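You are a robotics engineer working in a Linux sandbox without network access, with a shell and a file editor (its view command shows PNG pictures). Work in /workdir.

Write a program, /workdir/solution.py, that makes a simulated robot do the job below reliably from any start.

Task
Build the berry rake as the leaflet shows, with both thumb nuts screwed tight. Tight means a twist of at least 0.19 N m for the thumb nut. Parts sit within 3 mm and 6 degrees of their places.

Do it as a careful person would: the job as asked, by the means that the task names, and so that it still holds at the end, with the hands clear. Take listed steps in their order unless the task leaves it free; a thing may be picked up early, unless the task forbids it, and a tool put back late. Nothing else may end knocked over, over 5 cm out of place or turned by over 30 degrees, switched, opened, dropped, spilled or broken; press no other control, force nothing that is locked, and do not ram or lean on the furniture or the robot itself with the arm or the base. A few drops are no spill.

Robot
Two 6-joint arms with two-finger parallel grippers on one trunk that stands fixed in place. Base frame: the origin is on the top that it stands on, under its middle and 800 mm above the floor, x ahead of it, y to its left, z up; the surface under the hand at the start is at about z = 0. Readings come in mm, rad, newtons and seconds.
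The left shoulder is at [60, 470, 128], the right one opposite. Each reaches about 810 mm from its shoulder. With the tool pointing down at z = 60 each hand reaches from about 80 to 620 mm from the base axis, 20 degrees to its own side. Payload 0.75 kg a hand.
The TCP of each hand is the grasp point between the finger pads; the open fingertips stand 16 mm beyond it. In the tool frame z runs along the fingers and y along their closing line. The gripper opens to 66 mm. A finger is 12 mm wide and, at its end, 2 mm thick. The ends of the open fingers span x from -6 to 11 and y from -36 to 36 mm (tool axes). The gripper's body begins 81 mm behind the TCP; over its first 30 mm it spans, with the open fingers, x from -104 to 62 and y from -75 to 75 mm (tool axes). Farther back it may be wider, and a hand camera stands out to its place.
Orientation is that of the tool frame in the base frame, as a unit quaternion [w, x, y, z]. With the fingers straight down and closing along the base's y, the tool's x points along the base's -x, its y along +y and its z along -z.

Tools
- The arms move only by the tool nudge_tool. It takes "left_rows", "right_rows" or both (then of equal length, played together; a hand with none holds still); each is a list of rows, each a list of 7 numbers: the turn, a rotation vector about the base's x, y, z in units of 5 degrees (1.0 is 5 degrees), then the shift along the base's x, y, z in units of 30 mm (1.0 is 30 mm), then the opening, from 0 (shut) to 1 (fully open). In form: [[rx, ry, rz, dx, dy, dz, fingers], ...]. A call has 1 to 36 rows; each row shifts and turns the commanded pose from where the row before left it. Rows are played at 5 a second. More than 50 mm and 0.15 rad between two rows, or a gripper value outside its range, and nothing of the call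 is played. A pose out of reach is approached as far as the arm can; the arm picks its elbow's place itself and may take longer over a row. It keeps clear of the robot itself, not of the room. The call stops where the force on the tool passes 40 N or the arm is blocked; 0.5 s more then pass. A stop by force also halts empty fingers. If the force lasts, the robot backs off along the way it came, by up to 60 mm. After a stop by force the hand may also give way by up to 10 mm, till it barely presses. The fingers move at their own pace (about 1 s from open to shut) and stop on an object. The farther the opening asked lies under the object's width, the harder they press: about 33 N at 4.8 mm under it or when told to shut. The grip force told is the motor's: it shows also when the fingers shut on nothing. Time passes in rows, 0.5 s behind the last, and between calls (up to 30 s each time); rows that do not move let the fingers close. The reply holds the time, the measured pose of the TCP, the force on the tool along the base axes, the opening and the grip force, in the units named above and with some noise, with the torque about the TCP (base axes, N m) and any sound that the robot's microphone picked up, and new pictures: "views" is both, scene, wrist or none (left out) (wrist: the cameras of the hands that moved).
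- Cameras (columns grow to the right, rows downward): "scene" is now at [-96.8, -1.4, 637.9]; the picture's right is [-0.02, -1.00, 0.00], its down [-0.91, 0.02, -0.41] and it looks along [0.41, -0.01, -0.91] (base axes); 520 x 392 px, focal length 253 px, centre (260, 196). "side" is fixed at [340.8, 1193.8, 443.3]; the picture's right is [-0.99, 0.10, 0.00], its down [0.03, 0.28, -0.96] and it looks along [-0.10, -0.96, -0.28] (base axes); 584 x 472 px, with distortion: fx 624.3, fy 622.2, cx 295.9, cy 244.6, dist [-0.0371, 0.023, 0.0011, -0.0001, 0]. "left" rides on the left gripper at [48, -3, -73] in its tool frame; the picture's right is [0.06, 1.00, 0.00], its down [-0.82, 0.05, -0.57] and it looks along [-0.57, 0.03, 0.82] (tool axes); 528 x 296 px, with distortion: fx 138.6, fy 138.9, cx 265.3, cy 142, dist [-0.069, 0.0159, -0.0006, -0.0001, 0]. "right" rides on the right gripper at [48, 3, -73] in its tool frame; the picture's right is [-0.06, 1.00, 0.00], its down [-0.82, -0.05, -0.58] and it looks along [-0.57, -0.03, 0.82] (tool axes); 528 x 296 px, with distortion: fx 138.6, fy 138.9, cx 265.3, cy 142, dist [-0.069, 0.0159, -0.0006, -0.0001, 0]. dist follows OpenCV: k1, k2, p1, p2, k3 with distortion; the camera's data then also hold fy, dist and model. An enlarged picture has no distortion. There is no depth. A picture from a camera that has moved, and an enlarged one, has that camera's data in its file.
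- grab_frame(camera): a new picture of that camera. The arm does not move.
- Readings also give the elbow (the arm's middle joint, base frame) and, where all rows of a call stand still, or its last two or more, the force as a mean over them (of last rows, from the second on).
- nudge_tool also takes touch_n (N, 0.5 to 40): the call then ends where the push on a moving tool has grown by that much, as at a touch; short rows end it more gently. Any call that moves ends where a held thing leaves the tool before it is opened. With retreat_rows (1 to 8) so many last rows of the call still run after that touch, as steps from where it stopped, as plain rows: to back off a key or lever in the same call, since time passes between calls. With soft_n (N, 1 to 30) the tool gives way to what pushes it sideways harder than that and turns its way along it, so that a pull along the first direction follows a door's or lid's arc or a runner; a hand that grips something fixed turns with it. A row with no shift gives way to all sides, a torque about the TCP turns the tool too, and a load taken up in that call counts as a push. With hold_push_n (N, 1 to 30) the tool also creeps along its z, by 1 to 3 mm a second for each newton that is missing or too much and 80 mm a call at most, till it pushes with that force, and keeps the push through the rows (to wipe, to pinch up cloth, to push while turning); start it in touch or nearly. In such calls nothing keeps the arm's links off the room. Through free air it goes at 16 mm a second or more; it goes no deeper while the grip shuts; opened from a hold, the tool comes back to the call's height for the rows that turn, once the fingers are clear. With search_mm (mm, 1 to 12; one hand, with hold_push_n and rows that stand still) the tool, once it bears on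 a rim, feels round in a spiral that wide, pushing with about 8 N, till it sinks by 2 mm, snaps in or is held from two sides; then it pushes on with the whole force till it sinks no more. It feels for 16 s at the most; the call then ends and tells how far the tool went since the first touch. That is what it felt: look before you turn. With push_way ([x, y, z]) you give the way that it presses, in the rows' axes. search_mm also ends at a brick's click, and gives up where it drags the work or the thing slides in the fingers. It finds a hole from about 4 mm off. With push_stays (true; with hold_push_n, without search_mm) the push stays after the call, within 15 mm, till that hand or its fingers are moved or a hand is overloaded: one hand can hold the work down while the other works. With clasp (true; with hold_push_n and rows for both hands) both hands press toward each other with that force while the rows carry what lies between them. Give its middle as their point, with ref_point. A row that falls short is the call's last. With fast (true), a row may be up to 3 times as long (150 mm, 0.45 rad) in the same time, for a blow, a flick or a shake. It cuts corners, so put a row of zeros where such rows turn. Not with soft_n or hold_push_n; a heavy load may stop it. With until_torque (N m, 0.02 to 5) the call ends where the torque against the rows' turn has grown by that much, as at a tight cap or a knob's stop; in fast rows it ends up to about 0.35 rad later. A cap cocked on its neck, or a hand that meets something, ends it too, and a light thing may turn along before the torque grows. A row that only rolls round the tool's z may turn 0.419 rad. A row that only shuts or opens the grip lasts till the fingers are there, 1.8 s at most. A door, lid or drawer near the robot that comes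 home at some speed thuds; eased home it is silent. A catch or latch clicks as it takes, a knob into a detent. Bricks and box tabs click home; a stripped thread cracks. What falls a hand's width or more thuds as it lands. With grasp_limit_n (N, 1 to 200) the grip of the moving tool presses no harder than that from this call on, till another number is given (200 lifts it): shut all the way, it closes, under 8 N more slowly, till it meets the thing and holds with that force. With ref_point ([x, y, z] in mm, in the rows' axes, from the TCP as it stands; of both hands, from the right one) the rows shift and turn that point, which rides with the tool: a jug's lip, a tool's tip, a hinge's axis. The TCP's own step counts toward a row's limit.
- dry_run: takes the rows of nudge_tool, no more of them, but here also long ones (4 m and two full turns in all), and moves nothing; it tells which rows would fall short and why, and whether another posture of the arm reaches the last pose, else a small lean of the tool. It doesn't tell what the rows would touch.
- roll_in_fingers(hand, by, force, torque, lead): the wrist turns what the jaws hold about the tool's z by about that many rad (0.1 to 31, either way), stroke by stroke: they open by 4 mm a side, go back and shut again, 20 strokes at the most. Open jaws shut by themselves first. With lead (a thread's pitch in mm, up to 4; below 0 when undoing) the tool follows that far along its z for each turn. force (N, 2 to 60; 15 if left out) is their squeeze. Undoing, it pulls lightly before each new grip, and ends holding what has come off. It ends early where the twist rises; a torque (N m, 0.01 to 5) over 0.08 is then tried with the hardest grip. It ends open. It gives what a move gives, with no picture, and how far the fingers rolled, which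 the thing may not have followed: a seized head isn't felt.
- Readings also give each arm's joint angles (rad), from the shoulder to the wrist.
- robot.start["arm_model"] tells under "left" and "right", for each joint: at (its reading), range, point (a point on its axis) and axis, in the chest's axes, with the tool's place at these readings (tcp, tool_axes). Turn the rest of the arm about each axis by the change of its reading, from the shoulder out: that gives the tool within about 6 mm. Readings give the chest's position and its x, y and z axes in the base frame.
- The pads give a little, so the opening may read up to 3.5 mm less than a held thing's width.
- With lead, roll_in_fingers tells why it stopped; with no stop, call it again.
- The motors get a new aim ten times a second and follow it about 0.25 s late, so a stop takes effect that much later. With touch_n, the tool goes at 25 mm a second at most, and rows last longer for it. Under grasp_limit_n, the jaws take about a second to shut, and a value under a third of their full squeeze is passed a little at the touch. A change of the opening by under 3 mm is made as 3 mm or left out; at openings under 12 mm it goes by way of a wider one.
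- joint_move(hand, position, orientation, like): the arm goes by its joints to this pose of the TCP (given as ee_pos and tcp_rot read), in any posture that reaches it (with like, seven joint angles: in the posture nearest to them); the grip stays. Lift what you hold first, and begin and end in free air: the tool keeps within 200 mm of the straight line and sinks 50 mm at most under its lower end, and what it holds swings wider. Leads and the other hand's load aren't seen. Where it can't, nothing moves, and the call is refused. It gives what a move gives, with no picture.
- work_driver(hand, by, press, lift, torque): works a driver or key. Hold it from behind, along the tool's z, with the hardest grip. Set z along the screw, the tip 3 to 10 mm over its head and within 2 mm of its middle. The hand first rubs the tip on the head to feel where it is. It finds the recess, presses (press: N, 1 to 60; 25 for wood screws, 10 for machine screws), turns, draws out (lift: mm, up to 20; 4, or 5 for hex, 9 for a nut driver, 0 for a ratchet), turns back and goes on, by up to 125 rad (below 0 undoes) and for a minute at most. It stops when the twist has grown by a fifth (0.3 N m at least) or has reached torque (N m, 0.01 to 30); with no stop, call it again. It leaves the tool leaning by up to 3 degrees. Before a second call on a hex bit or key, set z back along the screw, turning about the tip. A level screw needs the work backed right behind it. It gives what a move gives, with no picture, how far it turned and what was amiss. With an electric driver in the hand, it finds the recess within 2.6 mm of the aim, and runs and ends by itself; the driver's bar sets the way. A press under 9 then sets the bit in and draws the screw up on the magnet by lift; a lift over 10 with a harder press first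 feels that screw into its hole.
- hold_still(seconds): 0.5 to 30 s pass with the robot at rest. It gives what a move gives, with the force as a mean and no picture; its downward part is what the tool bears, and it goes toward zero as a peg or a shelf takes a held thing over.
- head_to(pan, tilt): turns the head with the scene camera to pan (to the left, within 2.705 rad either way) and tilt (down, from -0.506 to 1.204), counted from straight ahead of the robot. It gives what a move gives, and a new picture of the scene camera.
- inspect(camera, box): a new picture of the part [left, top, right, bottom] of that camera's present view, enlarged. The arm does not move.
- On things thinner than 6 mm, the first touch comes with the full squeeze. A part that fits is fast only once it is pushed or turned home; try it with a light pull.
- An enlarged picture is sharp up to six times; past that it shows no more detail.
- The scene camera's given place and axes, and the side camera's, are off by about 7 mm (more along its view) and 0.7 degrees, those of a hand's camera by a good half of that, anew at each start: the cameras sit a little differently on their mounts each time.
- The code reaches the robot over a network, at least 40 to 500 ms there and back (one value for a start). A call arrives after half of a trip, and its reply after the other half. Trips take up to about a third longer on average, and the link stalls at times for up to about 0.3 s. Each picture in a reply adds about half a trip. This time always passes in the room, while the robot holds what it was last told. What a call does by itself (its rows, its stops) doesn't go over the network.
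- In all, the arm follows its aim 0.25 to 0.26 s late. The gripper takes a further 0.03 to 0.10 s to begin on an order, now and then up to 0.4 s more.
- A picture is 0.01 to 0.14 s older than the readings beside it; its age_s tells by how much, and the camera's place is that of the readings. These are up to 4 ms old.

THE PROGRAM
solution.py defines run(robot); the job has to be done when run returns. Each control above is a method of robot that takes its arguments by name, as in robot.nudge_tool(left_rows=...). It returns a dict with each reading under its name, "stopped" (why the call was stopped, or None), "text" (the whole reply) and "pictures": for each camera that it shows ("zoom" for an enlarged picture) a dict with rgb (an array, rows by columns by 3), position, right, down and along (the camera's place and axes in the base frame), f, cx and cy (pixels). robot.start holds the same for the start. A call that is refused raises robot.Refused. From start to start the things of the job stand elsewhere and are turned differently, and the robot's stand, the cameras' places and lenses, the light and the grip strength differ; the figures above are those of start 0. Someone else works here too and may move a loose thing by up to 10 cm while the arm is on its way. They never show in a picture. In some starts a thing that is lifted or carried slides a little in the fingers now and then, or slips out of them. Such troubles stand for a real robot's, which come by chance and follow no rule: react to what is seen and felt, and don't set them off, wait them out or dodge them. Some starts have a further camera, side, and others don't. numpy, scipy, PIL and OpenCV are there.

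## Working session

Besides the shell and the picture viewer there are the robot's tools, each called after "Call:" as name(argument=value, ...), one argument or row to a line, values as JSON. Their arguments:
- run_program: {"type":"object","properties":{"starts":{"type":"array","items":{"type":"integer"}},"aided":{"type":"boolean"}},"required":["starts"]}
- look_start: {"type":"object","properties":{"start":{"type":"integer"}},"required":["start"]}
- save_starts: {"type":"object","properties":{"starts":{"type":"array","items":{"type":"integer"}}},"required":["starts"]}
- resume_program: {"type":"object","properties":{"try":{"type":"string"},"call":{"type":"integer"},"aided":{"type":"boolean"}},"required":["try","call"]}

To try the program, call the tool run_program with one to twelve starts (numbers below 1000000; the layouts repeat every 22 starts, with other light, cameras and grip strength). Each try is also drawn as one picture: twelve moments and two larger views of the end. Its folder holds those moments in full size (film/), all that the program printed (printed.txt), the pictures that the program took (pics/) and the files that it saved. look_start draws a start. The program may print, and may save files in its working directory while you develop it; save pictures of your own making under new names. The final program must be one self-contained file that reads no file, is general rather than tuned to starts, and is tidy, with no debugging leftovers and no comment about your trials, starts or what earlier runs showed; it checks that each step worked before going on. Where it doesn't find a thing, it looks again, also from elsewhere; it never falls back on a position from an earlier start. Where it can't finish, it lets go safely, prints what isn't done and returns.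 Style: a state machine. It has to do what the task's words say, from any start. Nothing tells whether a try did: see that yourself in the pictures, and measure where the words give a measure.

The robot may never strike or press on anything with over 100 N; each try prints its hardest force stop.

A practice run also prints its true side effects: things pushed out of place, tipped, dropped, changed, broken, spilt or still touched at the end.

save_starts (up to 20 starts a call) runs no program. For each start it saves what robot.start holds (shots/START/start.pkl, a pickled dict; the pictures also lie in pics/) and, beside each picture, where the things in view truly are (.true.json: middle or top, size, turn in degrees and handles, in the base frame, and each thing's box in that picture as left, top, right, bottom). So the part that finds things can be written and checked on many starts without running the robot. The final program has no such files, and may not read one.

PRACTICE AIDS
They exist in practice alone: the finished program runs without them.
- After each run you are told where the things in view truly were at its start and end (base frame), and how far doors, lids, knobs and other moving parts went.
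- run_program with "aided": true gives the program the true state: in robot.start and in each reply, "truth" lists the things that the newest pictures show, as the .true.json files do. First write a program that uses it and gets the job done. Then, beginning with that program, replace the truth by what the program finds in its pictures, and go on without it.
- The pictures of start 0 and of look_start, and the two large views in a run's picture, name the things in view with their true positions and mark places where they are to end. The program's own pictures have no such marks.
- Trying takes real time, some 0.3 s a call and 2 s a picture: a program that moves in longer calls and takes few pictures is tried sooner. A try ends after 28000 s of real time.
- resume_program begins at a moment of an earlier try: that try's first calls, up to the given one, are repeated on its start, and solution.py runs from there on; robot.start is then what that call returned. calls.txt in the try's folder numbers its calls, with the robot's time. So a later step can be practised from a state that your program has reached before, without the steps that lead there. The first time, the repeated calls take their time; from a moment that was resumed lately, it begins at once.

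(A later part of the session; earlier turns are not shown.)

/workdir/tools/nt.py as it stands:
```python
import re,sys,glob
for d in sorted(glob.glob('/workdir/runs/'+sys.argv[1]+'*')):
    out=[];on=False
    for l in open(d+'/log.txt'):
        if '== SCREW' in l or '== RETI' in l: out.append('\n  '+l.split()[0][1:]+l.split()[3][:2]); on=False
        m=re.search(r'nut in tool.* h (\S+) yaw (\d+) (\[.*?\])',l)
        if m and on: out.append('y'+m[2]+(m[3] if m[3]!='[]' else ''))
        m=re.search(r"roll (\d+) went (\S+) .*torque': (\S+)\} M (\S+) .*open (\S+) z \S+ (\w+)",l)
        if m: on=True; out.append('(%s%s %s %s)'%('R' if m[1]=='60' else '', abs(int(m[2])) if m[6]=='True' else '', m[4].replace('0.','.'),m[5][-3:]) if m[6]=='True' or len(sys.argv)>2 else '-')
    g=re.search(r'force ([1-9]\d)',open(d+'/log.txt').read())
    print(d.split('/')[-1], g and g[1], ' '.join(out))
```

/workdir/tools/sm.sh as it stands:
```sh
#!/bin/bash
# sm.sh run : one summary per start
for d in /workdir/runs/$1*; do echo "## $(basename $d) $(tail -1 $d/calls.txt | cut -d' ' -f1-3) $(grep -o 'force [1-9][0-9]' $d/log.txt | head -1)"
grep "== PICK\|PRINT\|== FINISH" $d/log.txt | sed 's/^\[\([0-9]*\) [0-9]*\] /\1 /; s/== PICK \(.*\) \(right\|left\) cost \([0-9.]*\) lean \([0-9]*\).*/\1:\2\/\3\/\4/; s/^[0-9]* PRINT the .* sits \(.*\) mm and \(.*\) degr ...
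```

Call:
run_program(
  starts=[73,74,75,76,77,78,79,80,81,82,83,84],
)

```text
start 73: the program ran to its end; ended at 1545 s after 1161 calls; force stops 0; side effects: none; picture: runs/031_start73/film.png
truly, at the start (base frame, mm): steel comb middle [245.0, 39.0, 20.0], turned 10.0 degrees; red side middle [383.0, 85.0, 41.0], turned -90.0 degrees; red side middle [328.0, 85.0, 41.0], turned -90.0 degrees; blue gate middle [223.0, -305.0, 30.0], turned -90.0 degrees; top board middle [363.0, -327.0, 28.0], turned -90.0 degrees; rake handle middle [346.0, -455.0, 42.0], turned 0.0 degrees; thumb nut middle [154.0, 89.0, 8.0], turned 137.0 degrees; thumb nut middle [283.0, 171.0, 21.0], turned -5.0 degrees; rake body middle [330.0, -155.0, 62.0], turned -90.0 degrees; berry rake leaflet middle [525.0, -255.0, 133.0], turned -90.0 degrees; pouch top middle [519.0, 243.0, 127.0]; rake parts board middle [298.0, -155.0, 15.0], turned -90.0 degrees; mycorrhizae pouch middle [459.0, 278.0, 54.0], turned -121.0 degrees; worm castings sack middle [643.0, 129.0, 106.0], turned -125.0 degrees; small spray bottle trigger middle [280.0, -614.0, 180.0], turned to -0.0 degrees (shut 0.0, open 20.0); small spray bottle middle [270.0, -585.0, 112.0], turned 110.0 degrees
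truly, at the end (base frame, mm): steel comb middle [250.0, -138.0, 30.0], turned 81.0 degrees; red side middle [306.0, -80.0, 51.0], turned -9.0 degrees; red side middle [285.0, -209.0, 51.0], turned -9.0 degrees; blue gate middle [307.0, -145.0, 60.0], turned -99.0 degrees; top board middle [327.0, -150.0, 84.0], turned -98.0 degrees; rake handle middle [342.0, -152.0, 118.0], turned -98.0 degrees; thumb nut middle [334.0, -202.0, 102.0], turned -5.0 degrees; thumb nut middle [349.0, -103.0, 103.0], turned 167.0 degrees; small spray bottle trigger middle [280.0, -614.0, 180.0], turned to -0.0 degrees (shut 0.0, open 20.0); small spray bottle middle [270.0, -585.0, 112.0], turned 110.0 degrees; potting scoop middle [229.0, 423.0, 21.0], turned -93.0 degrees; ball of twine middle [331.0, 440.0, 35.0], turned -93.0 degrees; plant label middle [328.0, 535.0, 1.0], turned -90.0 degrees; measuring jug middle [475.0, 540.0, 73.0], turned 0.0 degrees; mycorrhizae pouch middle [459.0, 278.0, 54.0], turned -121.0 degrees; pouch top middle [519.0, 243.0, 127.0]
truly, parts that move: small spray bottle trigger turns from 0 (shut) to 20 (open) degrees: -0 at the start, -0 to -0 on the way, -0 at the end
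[100] fit: the right arm was stopped: stopped in row 4 (right hand): the held thing left the tool; the commanded pose is now the measured one
[137] pick: the fingers did not get round the comb
[166] pick: the fingers did not get round the comb
[264] fit: the right arm was stopped: stopped in row 4 (right hand): the held thing left the tool; the commanded pose is now the measured one
[583] pick: the second nut is not where it was

start 74: the program ran to its end; ended at 1617 s after 996 calls; force stops 0; side effects: none; picture: runs/031_start74/film.png
truly, at the start (base frame, mm): steel comb middle [238.0, 2.0, 20.0], turned 109.0 degrees; red side middle [383.0, 85.0, 41.0], turned -90.0 degrees; red side middle [328.0, 85.0, 41.0], turned -90.0 degrees; blue gate middle [223.0, -305.0, 30.0], turned -90.0 degrees; top board middle [363.0, -327.0, 28.0], turned -90.0 degrees; rake handle middle [346.0, -455.0, 42.0], turned 0.0 degrees; thumb nut middle [287.0, 158.0, 21.0], turned 81.0 degrees; thumb nut middle [265.0, 251.0, 8.0], turned 29.0 degrees; berry rake leaflet middle [525.0, -255.0, 133.0], turned -90.0 degrees; rake body middle [330.0, -155.0, 62.0], turned -90.0 degrees; pouch top middle [519.0, 243.0, 127.0]; rake parts board middle [298.0, -155.0, 15.0], turned -90.0 degrees; mycorrhizae pouch middle [459.0, 278.0, 54.0], turned -121.0 degrees; worm castings sack middle [643.0, 129.0, 106.0], turned -125.0 degrees; small spray bottle middle [270.0, -585.0, 112.0], turned 110.0 degrees; sack top middle [704.0, 105.0, 332.0]
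truly, at the end (base frame, mm): steel comb middle [250.0, -148.0, 30.0], turned -94.0 degrees; red side middle [301.0, -85.0, 51.0], turned -4.0 degrees; red side middle [292.0, -215.0, 51.0], turned -4.0 degrees; blue gate middle [308.0, -148.0, 60.0], turned -94.0 degrees; top board middle [329.0, -152.0, 84.0], turned -93.0 degrees; rake handle middle [343.0, -153.0, 118.0], turned -94.0 degrees; thumb nut middle [340.0, -203.0, 102.0], turned -50.0 degrees; thumb nut middle [347.0, -103.0, 103.0], turned -92.0 degrees; small spray bottle middle [270.0, -585.0, 112.0], turned 110.0 degrees; potting scoop middle [224.0, 532.0, 21.0], turned -95.0 degrees; ball of twine middle [335.0, 430.0, 35.0], turned -90.0 degrees; plant label middle [328.0, 535.0, 1.0], turned -90.0 degrees; measuring jug middle [475.0, 540.0, 73.0], turned 0.0 degrees; mycorrhizae pouch middle [459.0, 278.0, 54.0], turned -121.0 degrees; pouch top middle [519.0, 243.0, 127.0]

start 75: the program ran to its end; ended at 1392 s after 949 calls; force stops 0; side effects: none; picture: runs/031_start75/film.png
truly, at the start (base frame, mm): steel comb middle [263.0, -55.0, 20.0], turned -90.0 degrees; red side middle [383.0, 35.0, 41.0], turned -90.0 degrees; red side middle [328.0, 35.0, 41.0], turned -90.0 degrees; blue gate middle [223.0, -355.0, 30.0], turned -90.0 degrees; top board middle [363.0, -377.0, 28.0], turned -90.0 degrees; rake handle middle [346.0, -505.0, 42.0], turned 0.0 degrees; thumb nut middle [169.0, 51.0, 13.0], turned -109.0 degrees; thumb nut middle [233.0, 167.0, 8.0], turned -20.0 degrees; ball of twine middle [322.0, 367.0, 35.0], turned -90.0 degrees; measuring jug middle [475.0, 490.0, 73.0], turned 0.0 degrees; rake body middle [330.0, -205.0, 62.0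], turned -90.0 degrees; berry rake leaflet middle [525.0, -305.0, 133.0], turned -90.0 degrees; plant label middle [328.0, 485.0, 1.0], turned -90.0 degrees; rake parts board middle [298.0, -205.0, 15.0], turned -90.0 degrees; potting scoop middle [213.0, 382.0, 21.0], turned -94.0 degrees; mycorrhizae pouch middle [459.0, 228.0, 54.0], turned -121.0 degrees
truly, at the end (base frame, mm): steel comb middle [246.0, -193.0, 30.0], turned -97.0 degrees; red side middle [300.0, -133.0, 51.0], turned -7.0 degrees; red side middle [284.0, -263.0, 51.0], turned -7.0 degrees; blue gate middle [302.0, -200.0, 60.0], turned -97.0 degrees; top board middle [324.0, -202.0, 84.0], turned -97.0 degrees; rake handle middle [338.0, -203.0, 118.0], turned -97.0 degrees; thumb nut middle [344.0, -155.0, 103.0], turned 171.0 degrees; thumb nut middle [332.0, -254.0, 102.0], turned -33.0 degrees; small spray bottle middle [270.0, -635.0, 112.0], turned 110.0 degrees; potting scoop middle [213.0, 382.0, 21.0], turned -94.0 degrees; ball of twine middle [322.0, 367.0, 35.0], turned -90.0 degrees; plant label middle [328.0, 485.0, 1.0], turned -90.0 degrees; measuring jug middle [475.0, 490.0, 73.0], turned 0.0 degrees; rake body middle [324.0, -202.0, 62.0], turned -97.0 degrees; rake parts board middle [298.0, -205.0, 15.0], turned -90.0 degrees; berry rake leaflet middle [525.0, -305.0, 133.0], turned -90.0 degrees
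truly, parts that move: small spray bottle trigger turns from 0 (shut) to 20 (open) degrees: -0 at the start, -0 to -0 on the way, -0 at the end

start 76: the program ran to its end; ended at 1307 s after 958 calls; force stops 0; side effects: none; picture: runs/031_start76/film.png
truly, at the start (base frame, mm): steel comb middle [230.0, -9.0, 20.0], turned 96.0 degrees; red side middle [383.0, -15.0, 41.0], turned -90.0 degrees; red side middle [328.0, -15.0, 41.0], turned -90.0 degrees; blue gate middle [223.0, -405.0, 30.0], turned -90.0 degrees; top board middle [363.0, -427.0, 28.0], turned -90.0 degrees; rake handle middle [346.0, -555.0, 42.0], turned 0.0 degrees; thumb nut middle [254.0, 142.0, 8.0], turned -137.0 degrees; thumb nut middle [290.0, 79.0, 21.0], turned -175.0 degrees; measuring jug middle [475.0, 440.0, 73.0], turned 0.0 degrees; berry rake leaflet middle [525.0, -355.0, 133.0], turned -90.0 degrees; plant label middle [328.0, 435.0, 1.0], turned -90.0 degrees; ball of twine middle [326.0, 342.0, 35.0], turned -94.0 degrees; rake body middle [330.0, -255.0, 62.0], turned -90.0 degrees; rake parts board middle [298.0, -255.0, 15.0], turned -90.0 degrees; dry leaf middle [426.0, 639.0, 2.0], turned -48.0 degrees; measuring spoon middle [510.0, 306.0, 4.0], turned -25.0 degrees
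truly, at the end (base frame, mm): steel comb middle [252.0, -243.0, 30.0], turned -95.0 degrees; red side middle [303.0, -182.0, 51.0], turned -5.0 degrees; red side middle [292.0, -312.0, 51.0], turned -5.0 degrees; blue gate middle [309.0, -247.0, 60.0], turned -95.0 degrees; top board middle [329.0, -251.0, 84.0], turned -94.0 degrees; rake handle middle [344.0, -251.0, 118.0], turned -94.0 degrees; thumb nut middle [349.0, -202.0, 103.0], turned 110.0 degrees; thumb nut middle [340.0, -301.0, 102.0], turned 9.0 degrees; small spray bottle middle [270.0, -685.0, 112.0], turned 110.0 degrees; ball of twine middle [326.0, 342.0, 35.0], turned -94.0 degrees; potting scoop middle [217.0, 327.0, 21.0], turned -83.0 degrees; plant label middle [328.0, 435.0, 1.0], turned -90.0 degrees; measuring jug middle [475.0, 440.0, 73.0], turned 0.0 degrees; rake body middle [330.0, -250.0, 62.0], turned -95.0 degrees; rake parts board middle [298.0, -255.0, 15.0], turned -90.0 degrees; grow bag rim middle [129.0, 836.0, 193.0]

start 77: the program ran to its end; ended at 1160 s after 876 calls; force stops 0; side effects: none; picture: runs/031_start77/film.png
truly, at the start (base frame, mm): steel comb middle [263.0, -105.0, 20.0], turned -90.0 degrees; red side middle [383.0, -15.0, 41.0], turned -90.0 degrees; red side middle [328.0, -15.0, 41.0], turned -90.0 degrees; blue gate middle [223.0, -405.0, 30.0], turned -90.0 degrees; top board middle [363.0, -427.0, 28.0], turned -90.0 degrees; rake handle middle [346.0, -555.0, 42.0], turned 0.0 degrees; thumb nut middle [231.0, -208.0, 21.0], turned 135.0 degrees; thumb nut middle [144.0, -70.0, 8.0], turned -12.0 degrees; measuring jug middle [475.0, 440.0, 73.0], turned 0.0 degrees; plant label middle [328.0, 435.0, 1.0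], turned -90.0 degrees; ball of twine middle [322.0, 341.0, 35.0], turned -95.0 degrees; small spray bottle trigger middle [280.0, -714.0, 180.0], turned to -0.0 degrees (shut 0.0, open 20.0); berry rake leaflet middle [525.0, -355.0, 133.0], turned -90.0 degrees; small spray bottle middle [270.0, -685.0, 112.0], turned 110.0 degrees; potting scoop middle [228.0, 422.0, 21.0], turned -90.0 degrees; rake body middle [331.0, -255.0, 62.0], turned -90.0 degrees
truly, at the end (base frame, mm): steel comb middle [245.0, -236.0, 30.0], turned -97.0 degrees; red side middle [299.0, -177.0, 51.0], turned -7.0 degrees; red side middle [282.0, -307.0, 51.0], turned -7.0 degrees; blue gate middle [302.0, -243.0, 60.0], turned 83.0 degrees; top board middle [323.0, -247.0, 84.0], turned -97.0 degrees; rake handle middle [338.0, -248.0, 118.0], turned -97.0 degrees; thumb nut middle [343.0, -199.0, 103.0], turned 137.0 degrees; thumb nut middle [331.0, -298.0, 102.0], turned 66.0 degrees; potting scoop middle [228.0, 422.0, 21.0], turned -90.0 degrees; small spray bottle middle [270.0, -685.0, 112.0], turned 110.0 degrees; ball of twine middle [322.0, 341.0, 35.0], turned -95.0 degrees; plant label middle [328.0, 435.0, 1.0], turned -90.0 degrees; measuring jug middle [475.0, 440.0, 73.0], turned 0.0 degrees; rake body middle [323.0, -247.0, 62.0], turned -97.0 degrees; rake parts board middle [298.0, -255.0, 15.0], turned -90.0 degrees; grow bag rim middle [129.0, 836.0, 193.0]
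truly, parts that move: small spray bottle trigger turns from 0 (shut) to 20 (open) degrees: -0 at the start, -0 to -0 on the way, -0 at the end

start 78: the program ran to its end; ended at 1179 s after 906 calls; force stops 0; side effects: none; picture: runs/031_start78/film.png
truly, at the start (base frame, mm): steel comb middle [139.0, -89.0, 14.0], turned -7.0 degrees; red side middle [383.0, -15.0, 41.0], turned -90.0 degrees; red side middle [328.0, -15.0, 41.0], turned -90.0 degrees; blue gate middle [223.0, -405.0, 30.0], turned -90.0 degrees; top board middle [363.0, -427.0, 28.0], turned -90.0 degrees; rake handle middle [346.0, -555.0, 42.0], turned 0.0 degrees; thumb nut middle [316.0, 110.0, 8.0], turned 120.0 degrees; thumb nut middle [282.0, 5.0, 21.0], turned 144.0 degrees; measuring jug middle [475.0, 440.0, 73.0], turned 0.0 degrees; plant label middle [328.0, 435.0, 1.0], turned -90.0 degrees; ball of twine middle [320.0, 302.0, 35.0], turned -90.0 degrees; dry leaf middle [426.0, 639.0, 2.0], turned -48.0 degrees; measuring spoon middle [510.0, 306.0, 4.0], turned -25.0 degrees; potting scoop middle [203.0, 309.0, 21.0], turned -78.0 degrees; rake body middle [331.0, -255.0, 62.0], turned -90.0 degrees; mycorrhizae pouch middle [459.0, 178.0, 54.0], turned -121.0 degrees
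truly, at the end (base frame, mm): steel comb middle [248.0, -243.0, 30.0], turned -95.0 degrees; red side middle [300.0, -181.0, 51.0], turned -5.0 degrees; red side middle [288.0, -311.0, 51.0], turned -5.0 degrees; blue gate middle [304.0, -248.0, 60.0], turned -95.0 degrees; top board middle [326.0, -249.0, 84.0], turned -95.0 degrees; rake handle middle [341.0, -250.0, 118.0], turned -94.0 degrees; thumb nut middle [345.0, -201.0, 103.0], turned 112.0 degrees; thumb nut middle [337.0, -300.0, 102.0], turned -57.0 degrees; small spray bottle middle [270.0, -685.0, 112.0], turned 110.0 degrees; potting scoop middle [203.0, 309.0, 21.0], turned -78.0 degrees; ball of twine middle [320.0, 302.0, 35.0], turned -90.0 degrees; plant label middle [328.0, 435.0, 1.0], turned -90.0 degrees; measuring jug middle [475.0, 440.0, 73.0], turned 0.0 degrees; rake body middle [326.0, -249.0, 62.0], turned -95.0 degrees; rake parts board middle [298.0, -255.0, 15.0], turned -90.0 degrees; grow bag rim middle [129.0, 836.0, 193.0]
truly, parts that move: small spray bottle trigger turns from 0 (shut) to 20 (open) degrees: -0 at the start, -0 to -0 on the way, -0 at the end

start 79: the program ran to its end; ended at 1395 s after 957 calls; force stops 0; side effects: none; picture: runs/031_start79/film.png
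truly, at the start (base frame, mm): steel comb middle [237.0, -47.0, 20.0], turned -78.0 degrees; red side middle [383.0, 35.0, 41.0], turned -90.0 degrees; red side middle [328.0, 35.0, 41.0], turned -90.0 degrees; blue gate middle [223.0, -355.0, 30.0], turned -90.0 degrees; top board middle [363.0, -377.0, 28.0], turned -90.0 degrees; rake handle middle [346.0, -505.0, 42.0], turned 0.0 degrees; thumb nut middle [126.0, 56.0, 8.0], turned 107.0 degrees; thumb nut middle [274.0, 166.0, 8.0], turned -85.0 degrees; rake body middle [330.0, -205.0, 62.0], turned -90.0 degrees; pouch top middle [519.0, 193.0, 127.0]; rake parts board middle [298.0, -205.0, 15.0], turned -90.0 degrees; mycorrhizae pouch middle [459.0, 228.0, 54.0], turned -121.0 degrees; berry rake leaflet middle [525.0, -305.0, 133.0], turned -90.0 degrees; worm castings sack middle [643.0, 79.0, 106.0], turned -125.0 degrees; small spray bottle trigger middle [280.0, -664.0, 180.0], turned to -0.0 degrees (shut 0.0, open 20.0); small spray bottle middle [270.0, -635.0, 112.0], turned 110.0 degrees
truly, at the end (base frame, mm): steel comb middle [240.0, -195.0, 30.0], turned -96.0 degrees; red side middle [293.0, -135.0, 51.0], turned -6.0 degrees; red side middle [279.0, -265.0, 51.0], turned -6.0 degrees; blue gate middle [297.0, -201.0, 60.0], turned -96.0 degrees; top board middle [317.0, -203.0, 84.0], turned -96.0 degrees; rake handle middle [333.0, -205.0, 118.0], turned -96.0 degrees; thumb nut middle [327.0, -255.0, 102.0], turned 3.0 degrees; thumb nut middle [338.0, -155.0, 103.0], turned 172.0 degrees; small spray bottle middle [270.0, -635.0, 112.0], turned 110.0 degrees; potting scoop middle [231.0, 465.0, 21.0], turned -89.0 degrees; ball of twine middle [335.0, 392.0, 35.0], turned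 -93.0 degrees; plant label middle [328.0, 485.0, 1.0], turned -90.0 degrees; measuring jug middle [475.0, 490.0, 73.0], turned 0.0 degrees; rake body middle [318.0, -204.0, 62.0], turned -96.0 degrees; rake parts board middle [298.0, -205.0, 15.0], turned -90.0 degrees; berry rake leaflet middle [525.0, -305.0, 133.0], turned -90.0 degrees
truly, parts that move: small spray bottle trigger turns from 0 (shut) to 20 (open) degrees: -0 at the start, -0 to -0 on the way, -0 at the end
[396] pick: the second nut is not where it was

start 80: the program ran to its end; ended at 1396 s after 1025 calls; force stops 0; side effects: none; picture: runs/031_start80/film.png
truly, at the start (base frame, mm): steel comb middle [263.0, 95.0, 20.0], turned -90.0 degrees; red side middle [383.0, 185.0, 41.0], turned -90.0 degrees; red side middle [328.0, 185.0, 41.0], turned -90.0 degrees; blue gate middle [223.0, -205.0, 30.0], turned -90.0 degrees; top board middle [363.0, -227.0, 28.0], turned -90.0 degrees; rake handle middle [346.0, -355.0, 42.0], turned 0.0 degrees; thumb nut middle [289.0, 331.0, 8.0], turned 83.0 degrees; thumb nut middle [283.0, 208.0, 21.0], turned -34.0 degrees; rake body middle [330.0, -55.0, 62.0], turned -90.0 degrees; rake parts board middle [298.0, -55.0, 15.0], turned -90.0 degrees; berry rake leaflet middle [525.0, -155.0, 133.0], turned -90.0 degrees; pouch top middle [519.0, 343.0, 127.0]; mycorrhizae pouch middle [459.0, 378.0, 54.0], turned -121.0 degrees; worm castings sack middle [643.0, 229.0, 106.0], turned -125.0 degrees; sack top middle [704.0, 205.0, 332.0]; ball of twine middle [315.0, 535.0, 35.0], turned -82.0 degrees
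truly, at the end (base frame, mm): steel comb middle [243.0, -41.0, 30.0], turned -96.0 degrees; red side middle [296.0, 19.0, 51.0], turned -6.0 degrees; red side middle [282.0, -111.0, 51.0], turned -6.0 degrees; blue gate middle [300.0, -48.0, 60.0], turned -96.0 degrees; top board middle [321.0, -50.0, 84.0], turned -96.0 degrees; rake handle middle [336.0, -51.0, 118.0], turned -96.0 degrees; thumb nut middle [330.0, -101.0, 102.0], turned 97.0 degrees; thumb nut middle [341.0, -2.0, 103.0], turned 112.0 degrees; small spray bottle trigger middle [280.0, -514.0, 180.0], turned to -0.0 degrees (shut 0.0, open 20.0); small spray bottle middle [270.0, -485.0, 112.0], turned 110.0 degrees; ball of twine middle [315.0, 535.0, 35.0], turned -82.0 degrees; potting scoop middle [210.0, 648.0, 21.0], turned -95.0 degrees; mycorrhizae pouch middle [459.0, 378.0, 54.0], turned -121.0 degrees; plant label middle [328.0, 635.0, 1.0], turned -90.0 degrees; pouch top middle [519.0, 343.0, 127.0]; measuring jug middle [475.0, 640.0, 73.0], turned 0.0 degrees
truly, parts that move: small spray bottle trigger turns from 0 (shut) to 20 (open) degrees: -0 at the start, -0 to -0 on the way, -0 at the end

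start 81: the program ran to its end; ended at 1904 s after 1117 calls; force stops 0; side effects: none; picture: runs/031_start81/film.png
truly, at the start (base frame, mm): steel comb middle [180.0, 136.0, 20.0], turned -97.0 degrees; red side middle [383.0, 185.0, 41.0], turned -90.0 degrees; red side middle [328.0, 185.0, 41.0], turned -90.0 degrees; blue gate middle [223.0, -205.0, 30.0], turned -90.0 degrees; top board middle [363.0, -227.0, 28.0], turned -90.0 degrees; rake handle middle [346.0, -355.0, 42.0], turned 0.0 degrees; thumb nut middle [263.0, 188.0, 21.0], turned 102.0 degrees; thumb nut middle [296.0, 335.0, 8.0], turned 147.0 degrees; rake body middle [330.0, -55.0, 62.0], turned -90.0 degrees; rake parts board middle [298.0, -55.0, 15.0], turned -90.0 degrees; berry rake leaflet middle [525.0, -155.0, 133.0], turned -90.0 degrees; pouch top middle [519.0, 343.0, 127.0]; mycorrhizae pouch middle [459.0, 378.0, 54.0], turned -121.0 degrees; worm castings sack middle [643.0, 229.0, 106.0], turned -125.0 degrees; small spray bottle middle [270.0, -485.0, 112.0], turned 110.0 degrees; sack top middle [704.0, 205.0, 332.0]
truly, at the end (base frame, mm): steel comb middle [253.0, -41.0, 30.0], turned -95.0 degrees; red side middle [305.0, 20.0, 51.0], turned -5.0 degrees; red side middle [293.0, -110.0, 51.0], turned -5.0 degrees; blue gate middle [310.0, -46.0, 60.0], turned -95.0 degrees; top board middle [331.0, -48.0, 84.0], turned -94.0 degrees; rake handle middle [346.0, -49.0, 118.0], turned -94.0 degrees; thumb nut middle [342.0, -99.0, 102.0], turned 26.0 degrees; thumb nut middle [351.0, 1.0, 103.0], turned -158.0 degrees; small spray bottle trigger middle [280.0, -514.0, 180.0], turned to -0.0 degrees (shut 0.0, open 20.0); small spray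 bottle middle [270.0, -485.0, 112.0], turned 110.0 degrees; ball of twine middle [314.0, 517.0, 35.0], turned -81.0 degrees; potting scoop middle [209.0, 620.0, 21.0], turned -88.0 degrees; mycorrhizae pouch middle [459.0, 378.0, 54.0], turned -121.0 degrees; plant label middle [324.0, 628.0, 1.0], turned -93.0 degrees; pouch top middle [519.0, 343.0, 127.0]; measuring jug middle [475.0, 640.0, 73.0], turned 0.0 degrees
truly, parts that move: small spray bottle trigger turns from 0 (shut) to 20 (open) degrees: -0 at the start, -0 to -0 on the way, -0 at the end
[435] pick: the first nut is not where it was

start 82: the program ran to its end; ended at 1311 s after 1029 calls; force stops 0; side effects: none; picture: runs/031_start82/film.png
truly, at the start (base frame, mm): steel comb middle [263.0, -105.0, 20.0], turned -90.0 degrees; red side middle [383.0, -15.0, 41.0], turned -90.0 degrees; red side middle [328.0, -15.0, 41.0], turned -90.0 degrees; blue gate middle [223.0, -405.0, 30.0], turned -90.0 degrees; top board middle [363.0, -427.0, 28.0], turned -90.0 degrees; rake handle middle [346.0, -555.0, 42.0], turned 0.0 degrees; thumb nut middle [175.0, -82.0, 10.0], turned -19.0 degrees; thumb nut middle [271.0, -16.0, 21.0], turned 47.0 degrees; measuring jug middle [475.0, 440.0, 73.0], turned 0.0 degrees; plant label middle [328.0, 435.0, 1.0], turned -90.0 degrees; ball of twine middle [316.0, 347.0, 35.0], turned -96.0 degrees; dry leaf middle [426.0, 639.0, 2.0], turned -48.0 degrees; potting scoop middle [220.0, 346.0, 21.0], turned -91.0 degrees; measuring spoon middle [510.0, 306.0, 4.0], turned -25.0 degrees; mycorrhizae pouch middle [459.0, 178.0, 54.0], turned -121.0 degrees; pouch top middle [519.0, 143.0, 127.0]
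truly, at the end (base frame, mm): steel comb middle [245.0, -248.0, 30.0], turned -95.0 degrees; red side middle [296.0, -187.0, 51.0], turned -4.0 degrees; red side middle [286.0, -317.0, 51.0], turned -4.0 degrees; blue gate middle [302.0, -251.0, 60.0], turned 85.0 degrees; top board middle [323.0, -255.0, 84.0], turned -94.0 degrees; rake handle middle [338.0, -255.0, 118.0], turned -94.0 degrees; thumb nut middle [342.0, -206.0, 103.0], turned -130.0 degrees; thumb nut middle [334.0, -305.0, 102.0], turned 156.0 degrees; small spray bottle middle [270.0, -685.0, 112.0], turned 110.0 degrees; ball of twine middle [316.0, 347.0, 35.0], turned -96.0 degrees; potting scoop middle [220.0, 346.0, 21.0], turned -91.0 degrees; plant label middle [328.0, 435.0, 1.0], turned -90.0 degrees; measuring jug middle [475.0, 440.0, 73.0], turned 0.0 degrees; rake body middle [324.0, -254.0, 62.0], turned -94.0 degrees; rake parts board middle [298.0, -255.0, 15.0], turned -90.0 degrees; grow bag rim middle [129.0, 836.0, 193.0]
[352] verify: the gate is not home
[503] pick: the right arm was stopped: stopped in row 7 (right hand): the held thing left the tool; the commanded pose is now the measured one

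start 83: the program ran to its end; ended at 1656 s after 1012 calls; force stops 0; side effects: none; picture: runs/031_start83/film.png
truly, at the start (base frame, mm): steel comb middle [143.0, 119.0, 18.0], turned 155.0 degrees; red side middle [383.0, 85.0, 41.0], turned -90.0 degrees; red side middle [328.0, 85.0, 41.0], turned -90.0 degrees; blue gate middle [223.0, -305.0, 30.0], turned -90.0 degrees; top board middle [363.0, -327.0, 28.0], turned -90.0 degrees; rake handle middle [346.0, -455.0, 42.0], turned 0.0 degrees; thumb nut middle [252.0, -21.0, 21.0], turned 108.0 degrees; thumb nut middle [246.0, 241.0, 8.0], turned -180.0 degrees; berry rake leaflet middle [525.0, -255.0, 133.0], turned -90.0 degrees; rake body middle [330.0, -155.0, 62.0], turned -90.0 degrees; rake parts board middle [298.0, -155.0, 15.0], turned -90.0 degrees; small spray bottle middle [270.0, -585.0, 112.0], turned 110.0 degrees; small spray bottle trigger middle [280.0, -614.0, 180.0], turned to -0.0 degrees (shut 0.0, open 20.0); pouch top middle [519.0, 243.0, 127.0]; mycorrhizae pouch middle [459.0, 278.0, 54.0], turned -121.0 degrees; worm castings sack middle [643.0, 129.0, 106.0], turned -125.0 degrees
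truly, at the end (base frame, mm): steel comb middle [255.0, -129.0, 30.0], turned -104.0 degrees; red side middle [316.0, -77.0, 51.0], turned -14.0 degrees; red side middle [284.0, -204.0, 51.0], turned -14.0 degrees; blue gate middle [311.0, -143.0, 60.0], turned -104.0 degrees; top board middle [331.0, -148.0, 84.0], turned -103.0 degrees; rake handle middle [346.0, -152.0, 118.0], turned -103.0 degrees; thumb nut middle [333.0, -200.0, 102.0], turned -127.0 degrees; thumb nut middle [357.0, -103.0, 103.0], turned 13.0 degrees; small spray bottle middle [270.0, -585.0, 112.0], turned 110.0 degrees; potting scoop middle [225.0, 405.0, 21.0], turned -91.0 degrees; ball of twine middle [324.0, 426.0, 35.0], turned -90.0 degrees; plant label middle [328.0, 535.0, 1.0], turned -90.0 degrees; measuring jug middle [475.0, 540.0, 73.0], turned 0.0 degrees; mycorrhizae pouch middle [459.0, 278.0, 54.0], turned -121.0 degrees; berry rake leaflet middle [525.0, -255.0, 133.0], turned -90.0 degrees; rake body middle [331.0, -148.0, 62.0], turned -104.0 degrees
truly, parts that move: small spray bottle trigger turns from 0 (shut) to 20 (open) degrees: -0 at the start, -0 to -0 on the way, -0 at the end
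[738] pick: the second nut is not where it was

start 84: the program ran to its end; ended at 1310 s after 936 calls; force stops 0; side effects: none; picture: runs/031_start84/film.png
truly, at the start (base frame, mm): steel comb middle [263.0, -5.0, 20.0], turned -90.0 degrees; red side middle [383.0, 85.0, 41.0], turned -90.0 degrees; red side middle [328.0, 85.0, 41.0], turned -90.0 degrees; blue gate middle [223.0, -305.0, 30.0], turned -90.0 degrees; top board middle [363.0, -327.0, 28.0], turned -90.0 degrees; rake handle middle [346.0, -455.0, 42.0], turned 0.0 degrees; thumb nut middle [282.0, 169.0, 21.0], turned 74.0 degrees; thumb nut middle [243.0, 117.0, 21.0], turned -107.0 degrees; rake body middle [330.0, -155.0, 62.0], turned -90.0 degrees; rake parts board middle [298.0, -155.0, 15.0], turned -90.0 degrees; pouch top middle [519.0, 243.0, 127.0]; mycorrhizae pouch middle [459.0, 278.0, 54.0], turned -121.0 degrees; berry rake leaflet middle [525.0, -255.0, 133.0], turned -90.0 degrees; worm castings sack middle [643.0, 129.0, 106.0], turned -125.0 degrees; sack top middle [704.0, 105.0, 332.0]; ball of twine middle [327.0, 435.0, 35.0], turned -88.0 degrees
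truly, at the end (base frame, mm): steel comb middle [248.0, -139.0, 30.0], turned -99.0 degrees; red side middle [304.0, -82.0, 51.0], turned -9.0 degrees; red side middle [284.0, -211.0, 51.0], turned -9.0 degrees; blue gate middle [306.0, -148.0, 60.0], turned -99.0 degrees; top board middle [326.0, -151.0, 84.0], turned -99.0 degrees; rake handle middle [340.0, -153.0, 118.0], turned -98.0 degrees; thumb nut middle [333.0, -203.0, 102.0], turned -57.0 degrees; thumb nut middle [348.0, -104.0, 103.0], turned -45.0 degrees; small spray bottle middle [270.0, -585.0, 112.0], turned 110.0 degrees; ball of twine middle [327.0, 435.0, 35.0], turned -88.0 degrees; potting scoop middle [216.0, 515.0, 21.0], turned -87.0 degrees; plant label middle [328.0, 535.0, 1.0], turned -90.0 degrees; measuring jug middle [475.0, 540.0, 73.0], turned 0.0 degrees; mycorrhizae pouch middle [459.0, 278.0, 54.0], turned -121.0 degrees; pouch top middle [519.0, 243.0, 127.0]; measuring spoon middle [510.0, 406.0, 4.0], turned -25.0 degrees
[184] pick: the left arm was stopped: stopped in row 7 (left hand): the held thing left the tool; the commanded pose is now the measured one
[672] set_down: the left arm was stopped: stopped in row 3 (left hand): the held thing left the tool; the commanded pose is now the measured one
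```

```bash
cd /workdir; tools/sm.sh 031; python3 tools/nt.py 031
```

```text
## 031_start73 1161 1545.3 s force 33
75 comb:R/2.3/0 100 !!fit: the right arm was stopped: stopped in row 4 (right hand): the held thing left the tool; the commanded pose is now the measured one 113 comb:R/4.0/15 137 !!pick: the fingers did not get round the comb 145 comb:R/5.2/15 166 !!pick: the fingers did not get round the comb 180 comb:R/2.7/0 185 comb:R/4.4/42 264 !!fit: the right arm was stopped: stopped in row 4 (right hand): the held thing left the tool; the commanded pose is now the measured one 273 comb:R/7.7/15 294 !!slid comb [ 0. -0. -0. -5. -0.  1.] (2.0,1.1) 333 near side:R/4.0/15 (0.2,0.1) 394 far side:L/4.3/30 (0.5,0.4) 442 gate:R (1.3,0.5) 485 top:R/3.8/0 (1.2,0.3) 533 handle:R (1.2,0.3) 580 nut:R/7.2/0 583 !!pick: the nut is not where it was 592 nut:R/4.6/0 (0.9,0.2) 868 tight0.1 871 nut:L/5.0/0 901 nut:R/4.3/0 (1.0,0.2) 1136 tight0.5 1158 == FINISH  1161 !!the rake is built and both nuts are tight 
## 031_start74 996 1616.9 s force 28
76 comb:R/0.1/0 93 !!slid comb [-0.  0.  0. -0.  0.  3.] (0.9,0.4) 127 near side:R/3.9/15 145 !!slid near side [-0.  1. -0. -1. -0.  3.] (0.3,0.2) 175 far side:L/4.9/30 (0.8,0.2) 261 gate:R/0.7/0 (2.0,0.5) 300 top:R/3.8/0 (0.2,0.4) 353 handle:R (1.7,0.2) 399 nut:L/5.1/0 428 nut:R/4.5/0 (0.8,0.3) 685 tight0.1 689 nut:L/5.0/0 692 nut:L/4.3/0 718 nut:R/2.2/0 (1.1,0.2) 973 tight0.6 993 == FINISH  996 !!the rake is built and both nuts are tight 
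## 031_start75 949 1391.8 s force 29
75 comb:R/2.7/15 (1.1,0.4) 127 near side:R/2.1/0 (1.0,0.3) 182 far side:R/3.1/15 (0.5,0.4) 231 gate:R 241 !!slid gate [ -0. -12.   1.   0.   0.   2.] (0.5,0.2) 269 top:R/3.8/0 (0.5,0.4) 319 handle:R (1.2,0.6) 367 nut:L/5.2/0 405 nut:R/5.2/0 (1.1,0.1) 652 tight0.2 656 nut:L/14.7/45 685 nut:R/3.8/0 (1.0,0.2) 922 tight0.4 946 == FINISH  949 !!the rake is built and both nuts are tight 
## 031_start76 958 1306.7 s force 33
76 comb:R/0.1/0 (1.4,1.0) 142 near side:R/0.2/0 (1.7,0.5) 196 far side:R/1.2/0 (1.4,0.5) 249 gate:R (1.1,0.3) 289 top:R/3.8/0 (1.2,0.2) 330 handle:R 344 !!slid handle [ 4. -0.  0. -0. -0.  1.] (0.6,0.2) 373 nut:L/5.4/0 404 nut:R/2.5/0 (0.9,0.1) 656 tight0.2 660 nut:L/5.4/0 688 nut:R/2.2/0 (0.9,0.2) 935 tight0.4 955 == FINISH  958 !!the rake is built and both nuts are tight 
## 031_start77 876 1160.4 s force 33
74 nut:R/4.8/0 91 !!slid nut [-0.  2.  0. -0. -0.  3.] 106 comb:R/2.8/15 (1.7,1.1) 154 near side:R/0.2/0 (1.5,0.4) 202 far side:R/1.2/0 (1.1,0.7) 249 gate:R (0.9,0.3) 287 top:R/3.8/0 (0.8,0.3) 333 handle:R (0.9,0.9) 382 nut:R/5.1/0 (1.0,0.2) 614 tight0.3 617 nut:R/4.6/0 (0.8,0.1) 852 tight0.7 873 == FINISH  876 !!the rake is built and both nuts are tight 
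## 031_start78 906 1179.2 s force 33
75 comb:R/0.1/0 (2.0,1.0) 131 near side:R/0.2/0 (1.3,0.5) 182 far side:R/1.7/0 (1.3,0.4) 239 gate:R (1.2,0.7) 276 top:R/3.8/0 (0.9,0.1) 321 handle:R (1.1,0.2) 368 nut:R/5.3/0 (0.9,0.5) 621 tight0.1 625 nut:L/5.6/0 651 nut:R/3.9/0 (0.9,0.3) 883 tight0.4 903 == FINISH  906 !!the rake is built and both nuts are tight 
## 031_start79 957 1394.4 s force 32
76 comb:R (0.9,0.9) 127 near side:R/1.8/0 (0.7,0.3) 182 far side:R/2.8/15 (0.4,0.3) 233 gate:R (0.8,0.3) 272 top:R/3.8/0 (0.4,0.5) 323 handle:R (0.6,0.1) 393 nut:R/5.1/0 396 !!pick: the nut is not where it was 405 nut:R/4.5/0 (0.5,0.2) 668 tight0.0 672 nut:L/5.4/0 701 nut:R/4.2/0 (0.8,0.1) 935 tight-0.1 954 == FINISH  957 !!the rake is built and both nuts are tight 
## 031_start80 1025 1395.6 s force 33
82 comb:R/4.6/15 (0.7,0.4) 133 near side:L (0.5,0.5) 180 near side:R/0.3/0 (0.6,0.2) 227 far side:L 245 !!slid far side [ 0. -1.  0. -2.  0.  3.] (0.8,0.3) 279 gate:R (0.3,0.3) 320 top:R/3.8/0 (0.6,0.4) 377 handle:R (0.8,0.5) 434 nut:L/5.0/0 465 nut:R/5.1/0 (0.6,0.1) 723 tight-0.0 726 nut:L/6.2/0 (0.8,0.3) 1002 tight0.1 1022 == FINISH  1025 !!the rake is built and both nuts are tight 
## 031_start81 1117 1903.4 s force 32
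76 comb:L/1.5/15 (1.0,0.8) 129 near side:L (0.8,0.4) 180 near side:R/0.4/0 (0.4,0.7) 232 far side:L (0.5,0.2) 277 gate:R (1.1,0.3) 322 top:R/3.8/0 (1.0,0.3) 385 handle:R (0.7,0.5) 432 nut:L/5.0/0 435 !!pick: the nut is not where it was 444 nut:L/5.0/0 474 nut:R/5.7/0 (0.7,0.4) 744 tight-0.1 748 nut:L/6.3/0 762 !!slid nut [-0.  3.  0.  0. -0.  3.] (0.7,0.4) 1077 tight0.1 1114 == FINISH  1117 !!the rake is built and both nuts are tight 
## 031_start82 1029 1311.1 s force 33
75 comb:R/2.7/15 (0.9,0.5) 125 near side:R/0.2/0 (0.3,0.3) 177 far side:R/1.4/0 193 !!slid far side [-0.  1. -0.  2.  0.  9.] 246 !!slid far side [-0.  4. -0.  0. -0. -1.] (0.6,0.5) 269 gate:R 299 !!slid gate [ 1.  6.  1.  0.  0. -4.] 322 !!slid gate [ 0.  4.  0.  1. -0. -0.] 333 !!slid gate [-1. -0.  0. -0. -0.  3.] (4.3,2.9) 352 !!verify: the gate is not home 357 gate:R 366 !!slid gate [ 0. -5.  0.  1. -0.  5.] (1.0,0.3) 394 top:R/3.8/0 (0.8,0.4) 436 handle:R (0.8,0.4) 494 nut:R/4.7/0 503 !!pick: the right arm was stopped: stopped in row 7 (right hand): the held thing left the tool; the commanded pose is now the measured one 511 nut:R/4.6/0 (1.0,0.1) 768 tight0.1 771 nut:R/6.2/0 774 nut:R/9.0/0 (0.9,0.1) 1006 tight0.4 1026 == FINISH  1029 !!the rake is built and both nuts are tight 
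## 031_start83 1012 1655.3 s force 33
77 comb:R/2.0/0 93 !!slid comb [ 0. -1. -0.  0.  0.  4.] (0.8,1.1) 129 near side:R/3.1/15 152 !!slid near side [ 0.  3. -0. -0.  0.  3.] 188 !!slid near side [-0.  7.  0. -1.  0. -0.] (0.5,0.5) 224 far side:L/5.1/30 (0.6,0.0) 278 gate:R (0.5,0.5) 314 top:R/3.8/0 355 !!slid top [-0.  0.  0.  0.  0.  6.] 360 !!slid top [-0.  3. -1.  1. -1.  3.] 374 !!slid top [-0.  0.  1. -1.  1.  3.] (0.5,0.4) 397 handle:R (0.8,0.2) 442 nut:R/4.8/0 (0.9,0.1) 706 tight0.1 709 nut:L/5.0/0 735 nut:R/3.9/0 738 !!pick: the nut is not where it was 746 nut:R/4.6/0 (0.6,0.3) 988 tight0.4 1009 == FINISH  1012 !!the rake is built and both nuts are tight 
## 031_start84 936 1309.9 s force 26
74 comb:R/2.8/15 (1.7,1.1) 120 near side:R/3.7/15 (0.6,0.6) 171 far side:L/4.4/30 184 !!pick: the left arm was stopped: stopped in row 7 (left hand): the held thing left the tool; the commanded pose is now the measured one 193 far side:L/4.5/30 (0.4,0.5) 247 gate:R (1.1,0.4) 290 top:R/3.8/0 (0.8,0.6) 333 handle:R (1.2,0.6) 382 nut:L/5.0/0 396 !!slid nut [ 0.  0.  0.  0. -0.  5.] 408 nut:R/4.6/0 (0.9,0.3) 653 tight0.2 656 nut:L/5.1/0 672 !!set_down: the left arm was stopped: stopped in row 3 (left hand): the held thing left the tool; the commanded pose is now the measured one 679 nut:R/4.8/0 (1.1,0.3) 912 tight0.8 933 == FINISH  936 !!the rake is built and both nuts are tight 
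031_start73 33 
  631SC (R14 -.14 4.2) y14 - y29 - y15 (8 .01 4.2) y8 - y25 - y20 (3 .03 4.2) 
  948SC (R12 -.18 4.4) y23 (14 -.19 4.4) y11 (1 -.23 4.2) 
  1136RE (2 -.08 4.2)
031_start74 28 
  469SC (R42 -.16 4.4) y24 - y9 - y25 - y10 (12 -.17 4.4) y1 (2 -.16 4.4) 
  758SC (R28 -.24 4.4) y4 - y22 (3 .01 4.4) y22 - y17 (2 -.2 4.4) 
  973RE (5 -.18 4.4)
031_start75 29 
  442SC (R58 -.17 4.9) y8 - y23 - y9 (14 .03 4.3) y28 - y22 (5 .0 4.5) 
  732SC (R15 -.24 4.9) y24 (13 -.07 4.3) y13 (2 -.1 4.3) 
  922RE (5 .03 4.3)
031_start76 33 
  447SC (R11 -.24 4.9) y2 - y18 - y5 (4 .03 4.1) y3 (2 -.19 4.3) 
  726SC (R13 -.18 4.6) y24 - y12 (4 -.04 4.3) y10 (2 -.22 4.3) 
  935RE (5 .05 4.1)
031_start77 33 
  417SC (R28 -.16 4.3) y3 - y19 (15 -.08 4.3) y5 (8 -.11 4.3) 
  653SC (R24 -.24 5.1) y25 - y11 (2 -.08 4.3) y10 (1 -.29 4.3) 
  852RE (2 -.01 4.3)
031_start78 33 
  406SC (R13 -.15 4.3) y18 - y2 - y18 (12 -.07 4.3) y8 - y25 (2 -.04 4.3) 
  689SC (R13 -.13 4.6) y23 (11 -.03 4.3) y12 (2 -.16 4.3) 
  883RE (3 .06 4.3)
031_start79 32 
  453SC (R8 -.23 4.9) y5 - y21 - y8 - y25 (2 -.06 4.2) y25 (2 -.13 4.4) 
  745SC (R14 -.23 4.8) y27 (12 -.17 4.4) y14 (2 -.04 4.4) 
  935RE (2 -.03 4.2)
031_start80 33 
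  515SC (R19 -.22 4.3) y6 - y22 - y7 (2 -.07 4.3) y6 (2 -.05 4.3) 
  774SC (R25 -.18 4.6) y27 - y14 (2 -.12 4.3) y13 (1 -.2 4.3) 
  1002RE (9 -.06 4.3)
031_start81 32 
  519SC (R24 -.08 4.3) y9 - y26 - y13 (12 -.09 4.3) y2 (10 -.02 4.3) 
  789SC (R10 -.18 4.3) y23 (11 -.2 4.3) y16 (7 -.12 4.3) 
  1077RE - y17 (2 -.02 4.3)
031_start82 33 
  545SC (R46 -.13 4.8) y25 - y14 - y29 - y15 - y2 (6 -.01 4.5) y29 (6 .03 4.1) 
  811SC (R18 -.2 4.8) y26 - y13 (4 -.13 4.5) y11 (3 -.05 4.5) 
  1006RE (3 .03 4.1)
031_start83 33 
  486SC (R17 -.16 4.8) y8 - y23 - y8 - y26 (5 -.19 4.3) y23 (3 .02 4.2) 
  781SC (R15 -.2 4.8) y25 (14 -.02 4.3) y12 (2 -.15 4.3) 
  988RE (2 -.08 4.2)
031_start84 26 
  446SC (R10 -.12 4.8) y29 - y16 (10 -.06 4.4) y9 - y1 (5 .0 4.4) 
  720SC (R12 -.2 4.8) y25 (14 -.14 4.4) y13 (9 -.06 4.4) 
  912RE (6 .02 4.4)
```

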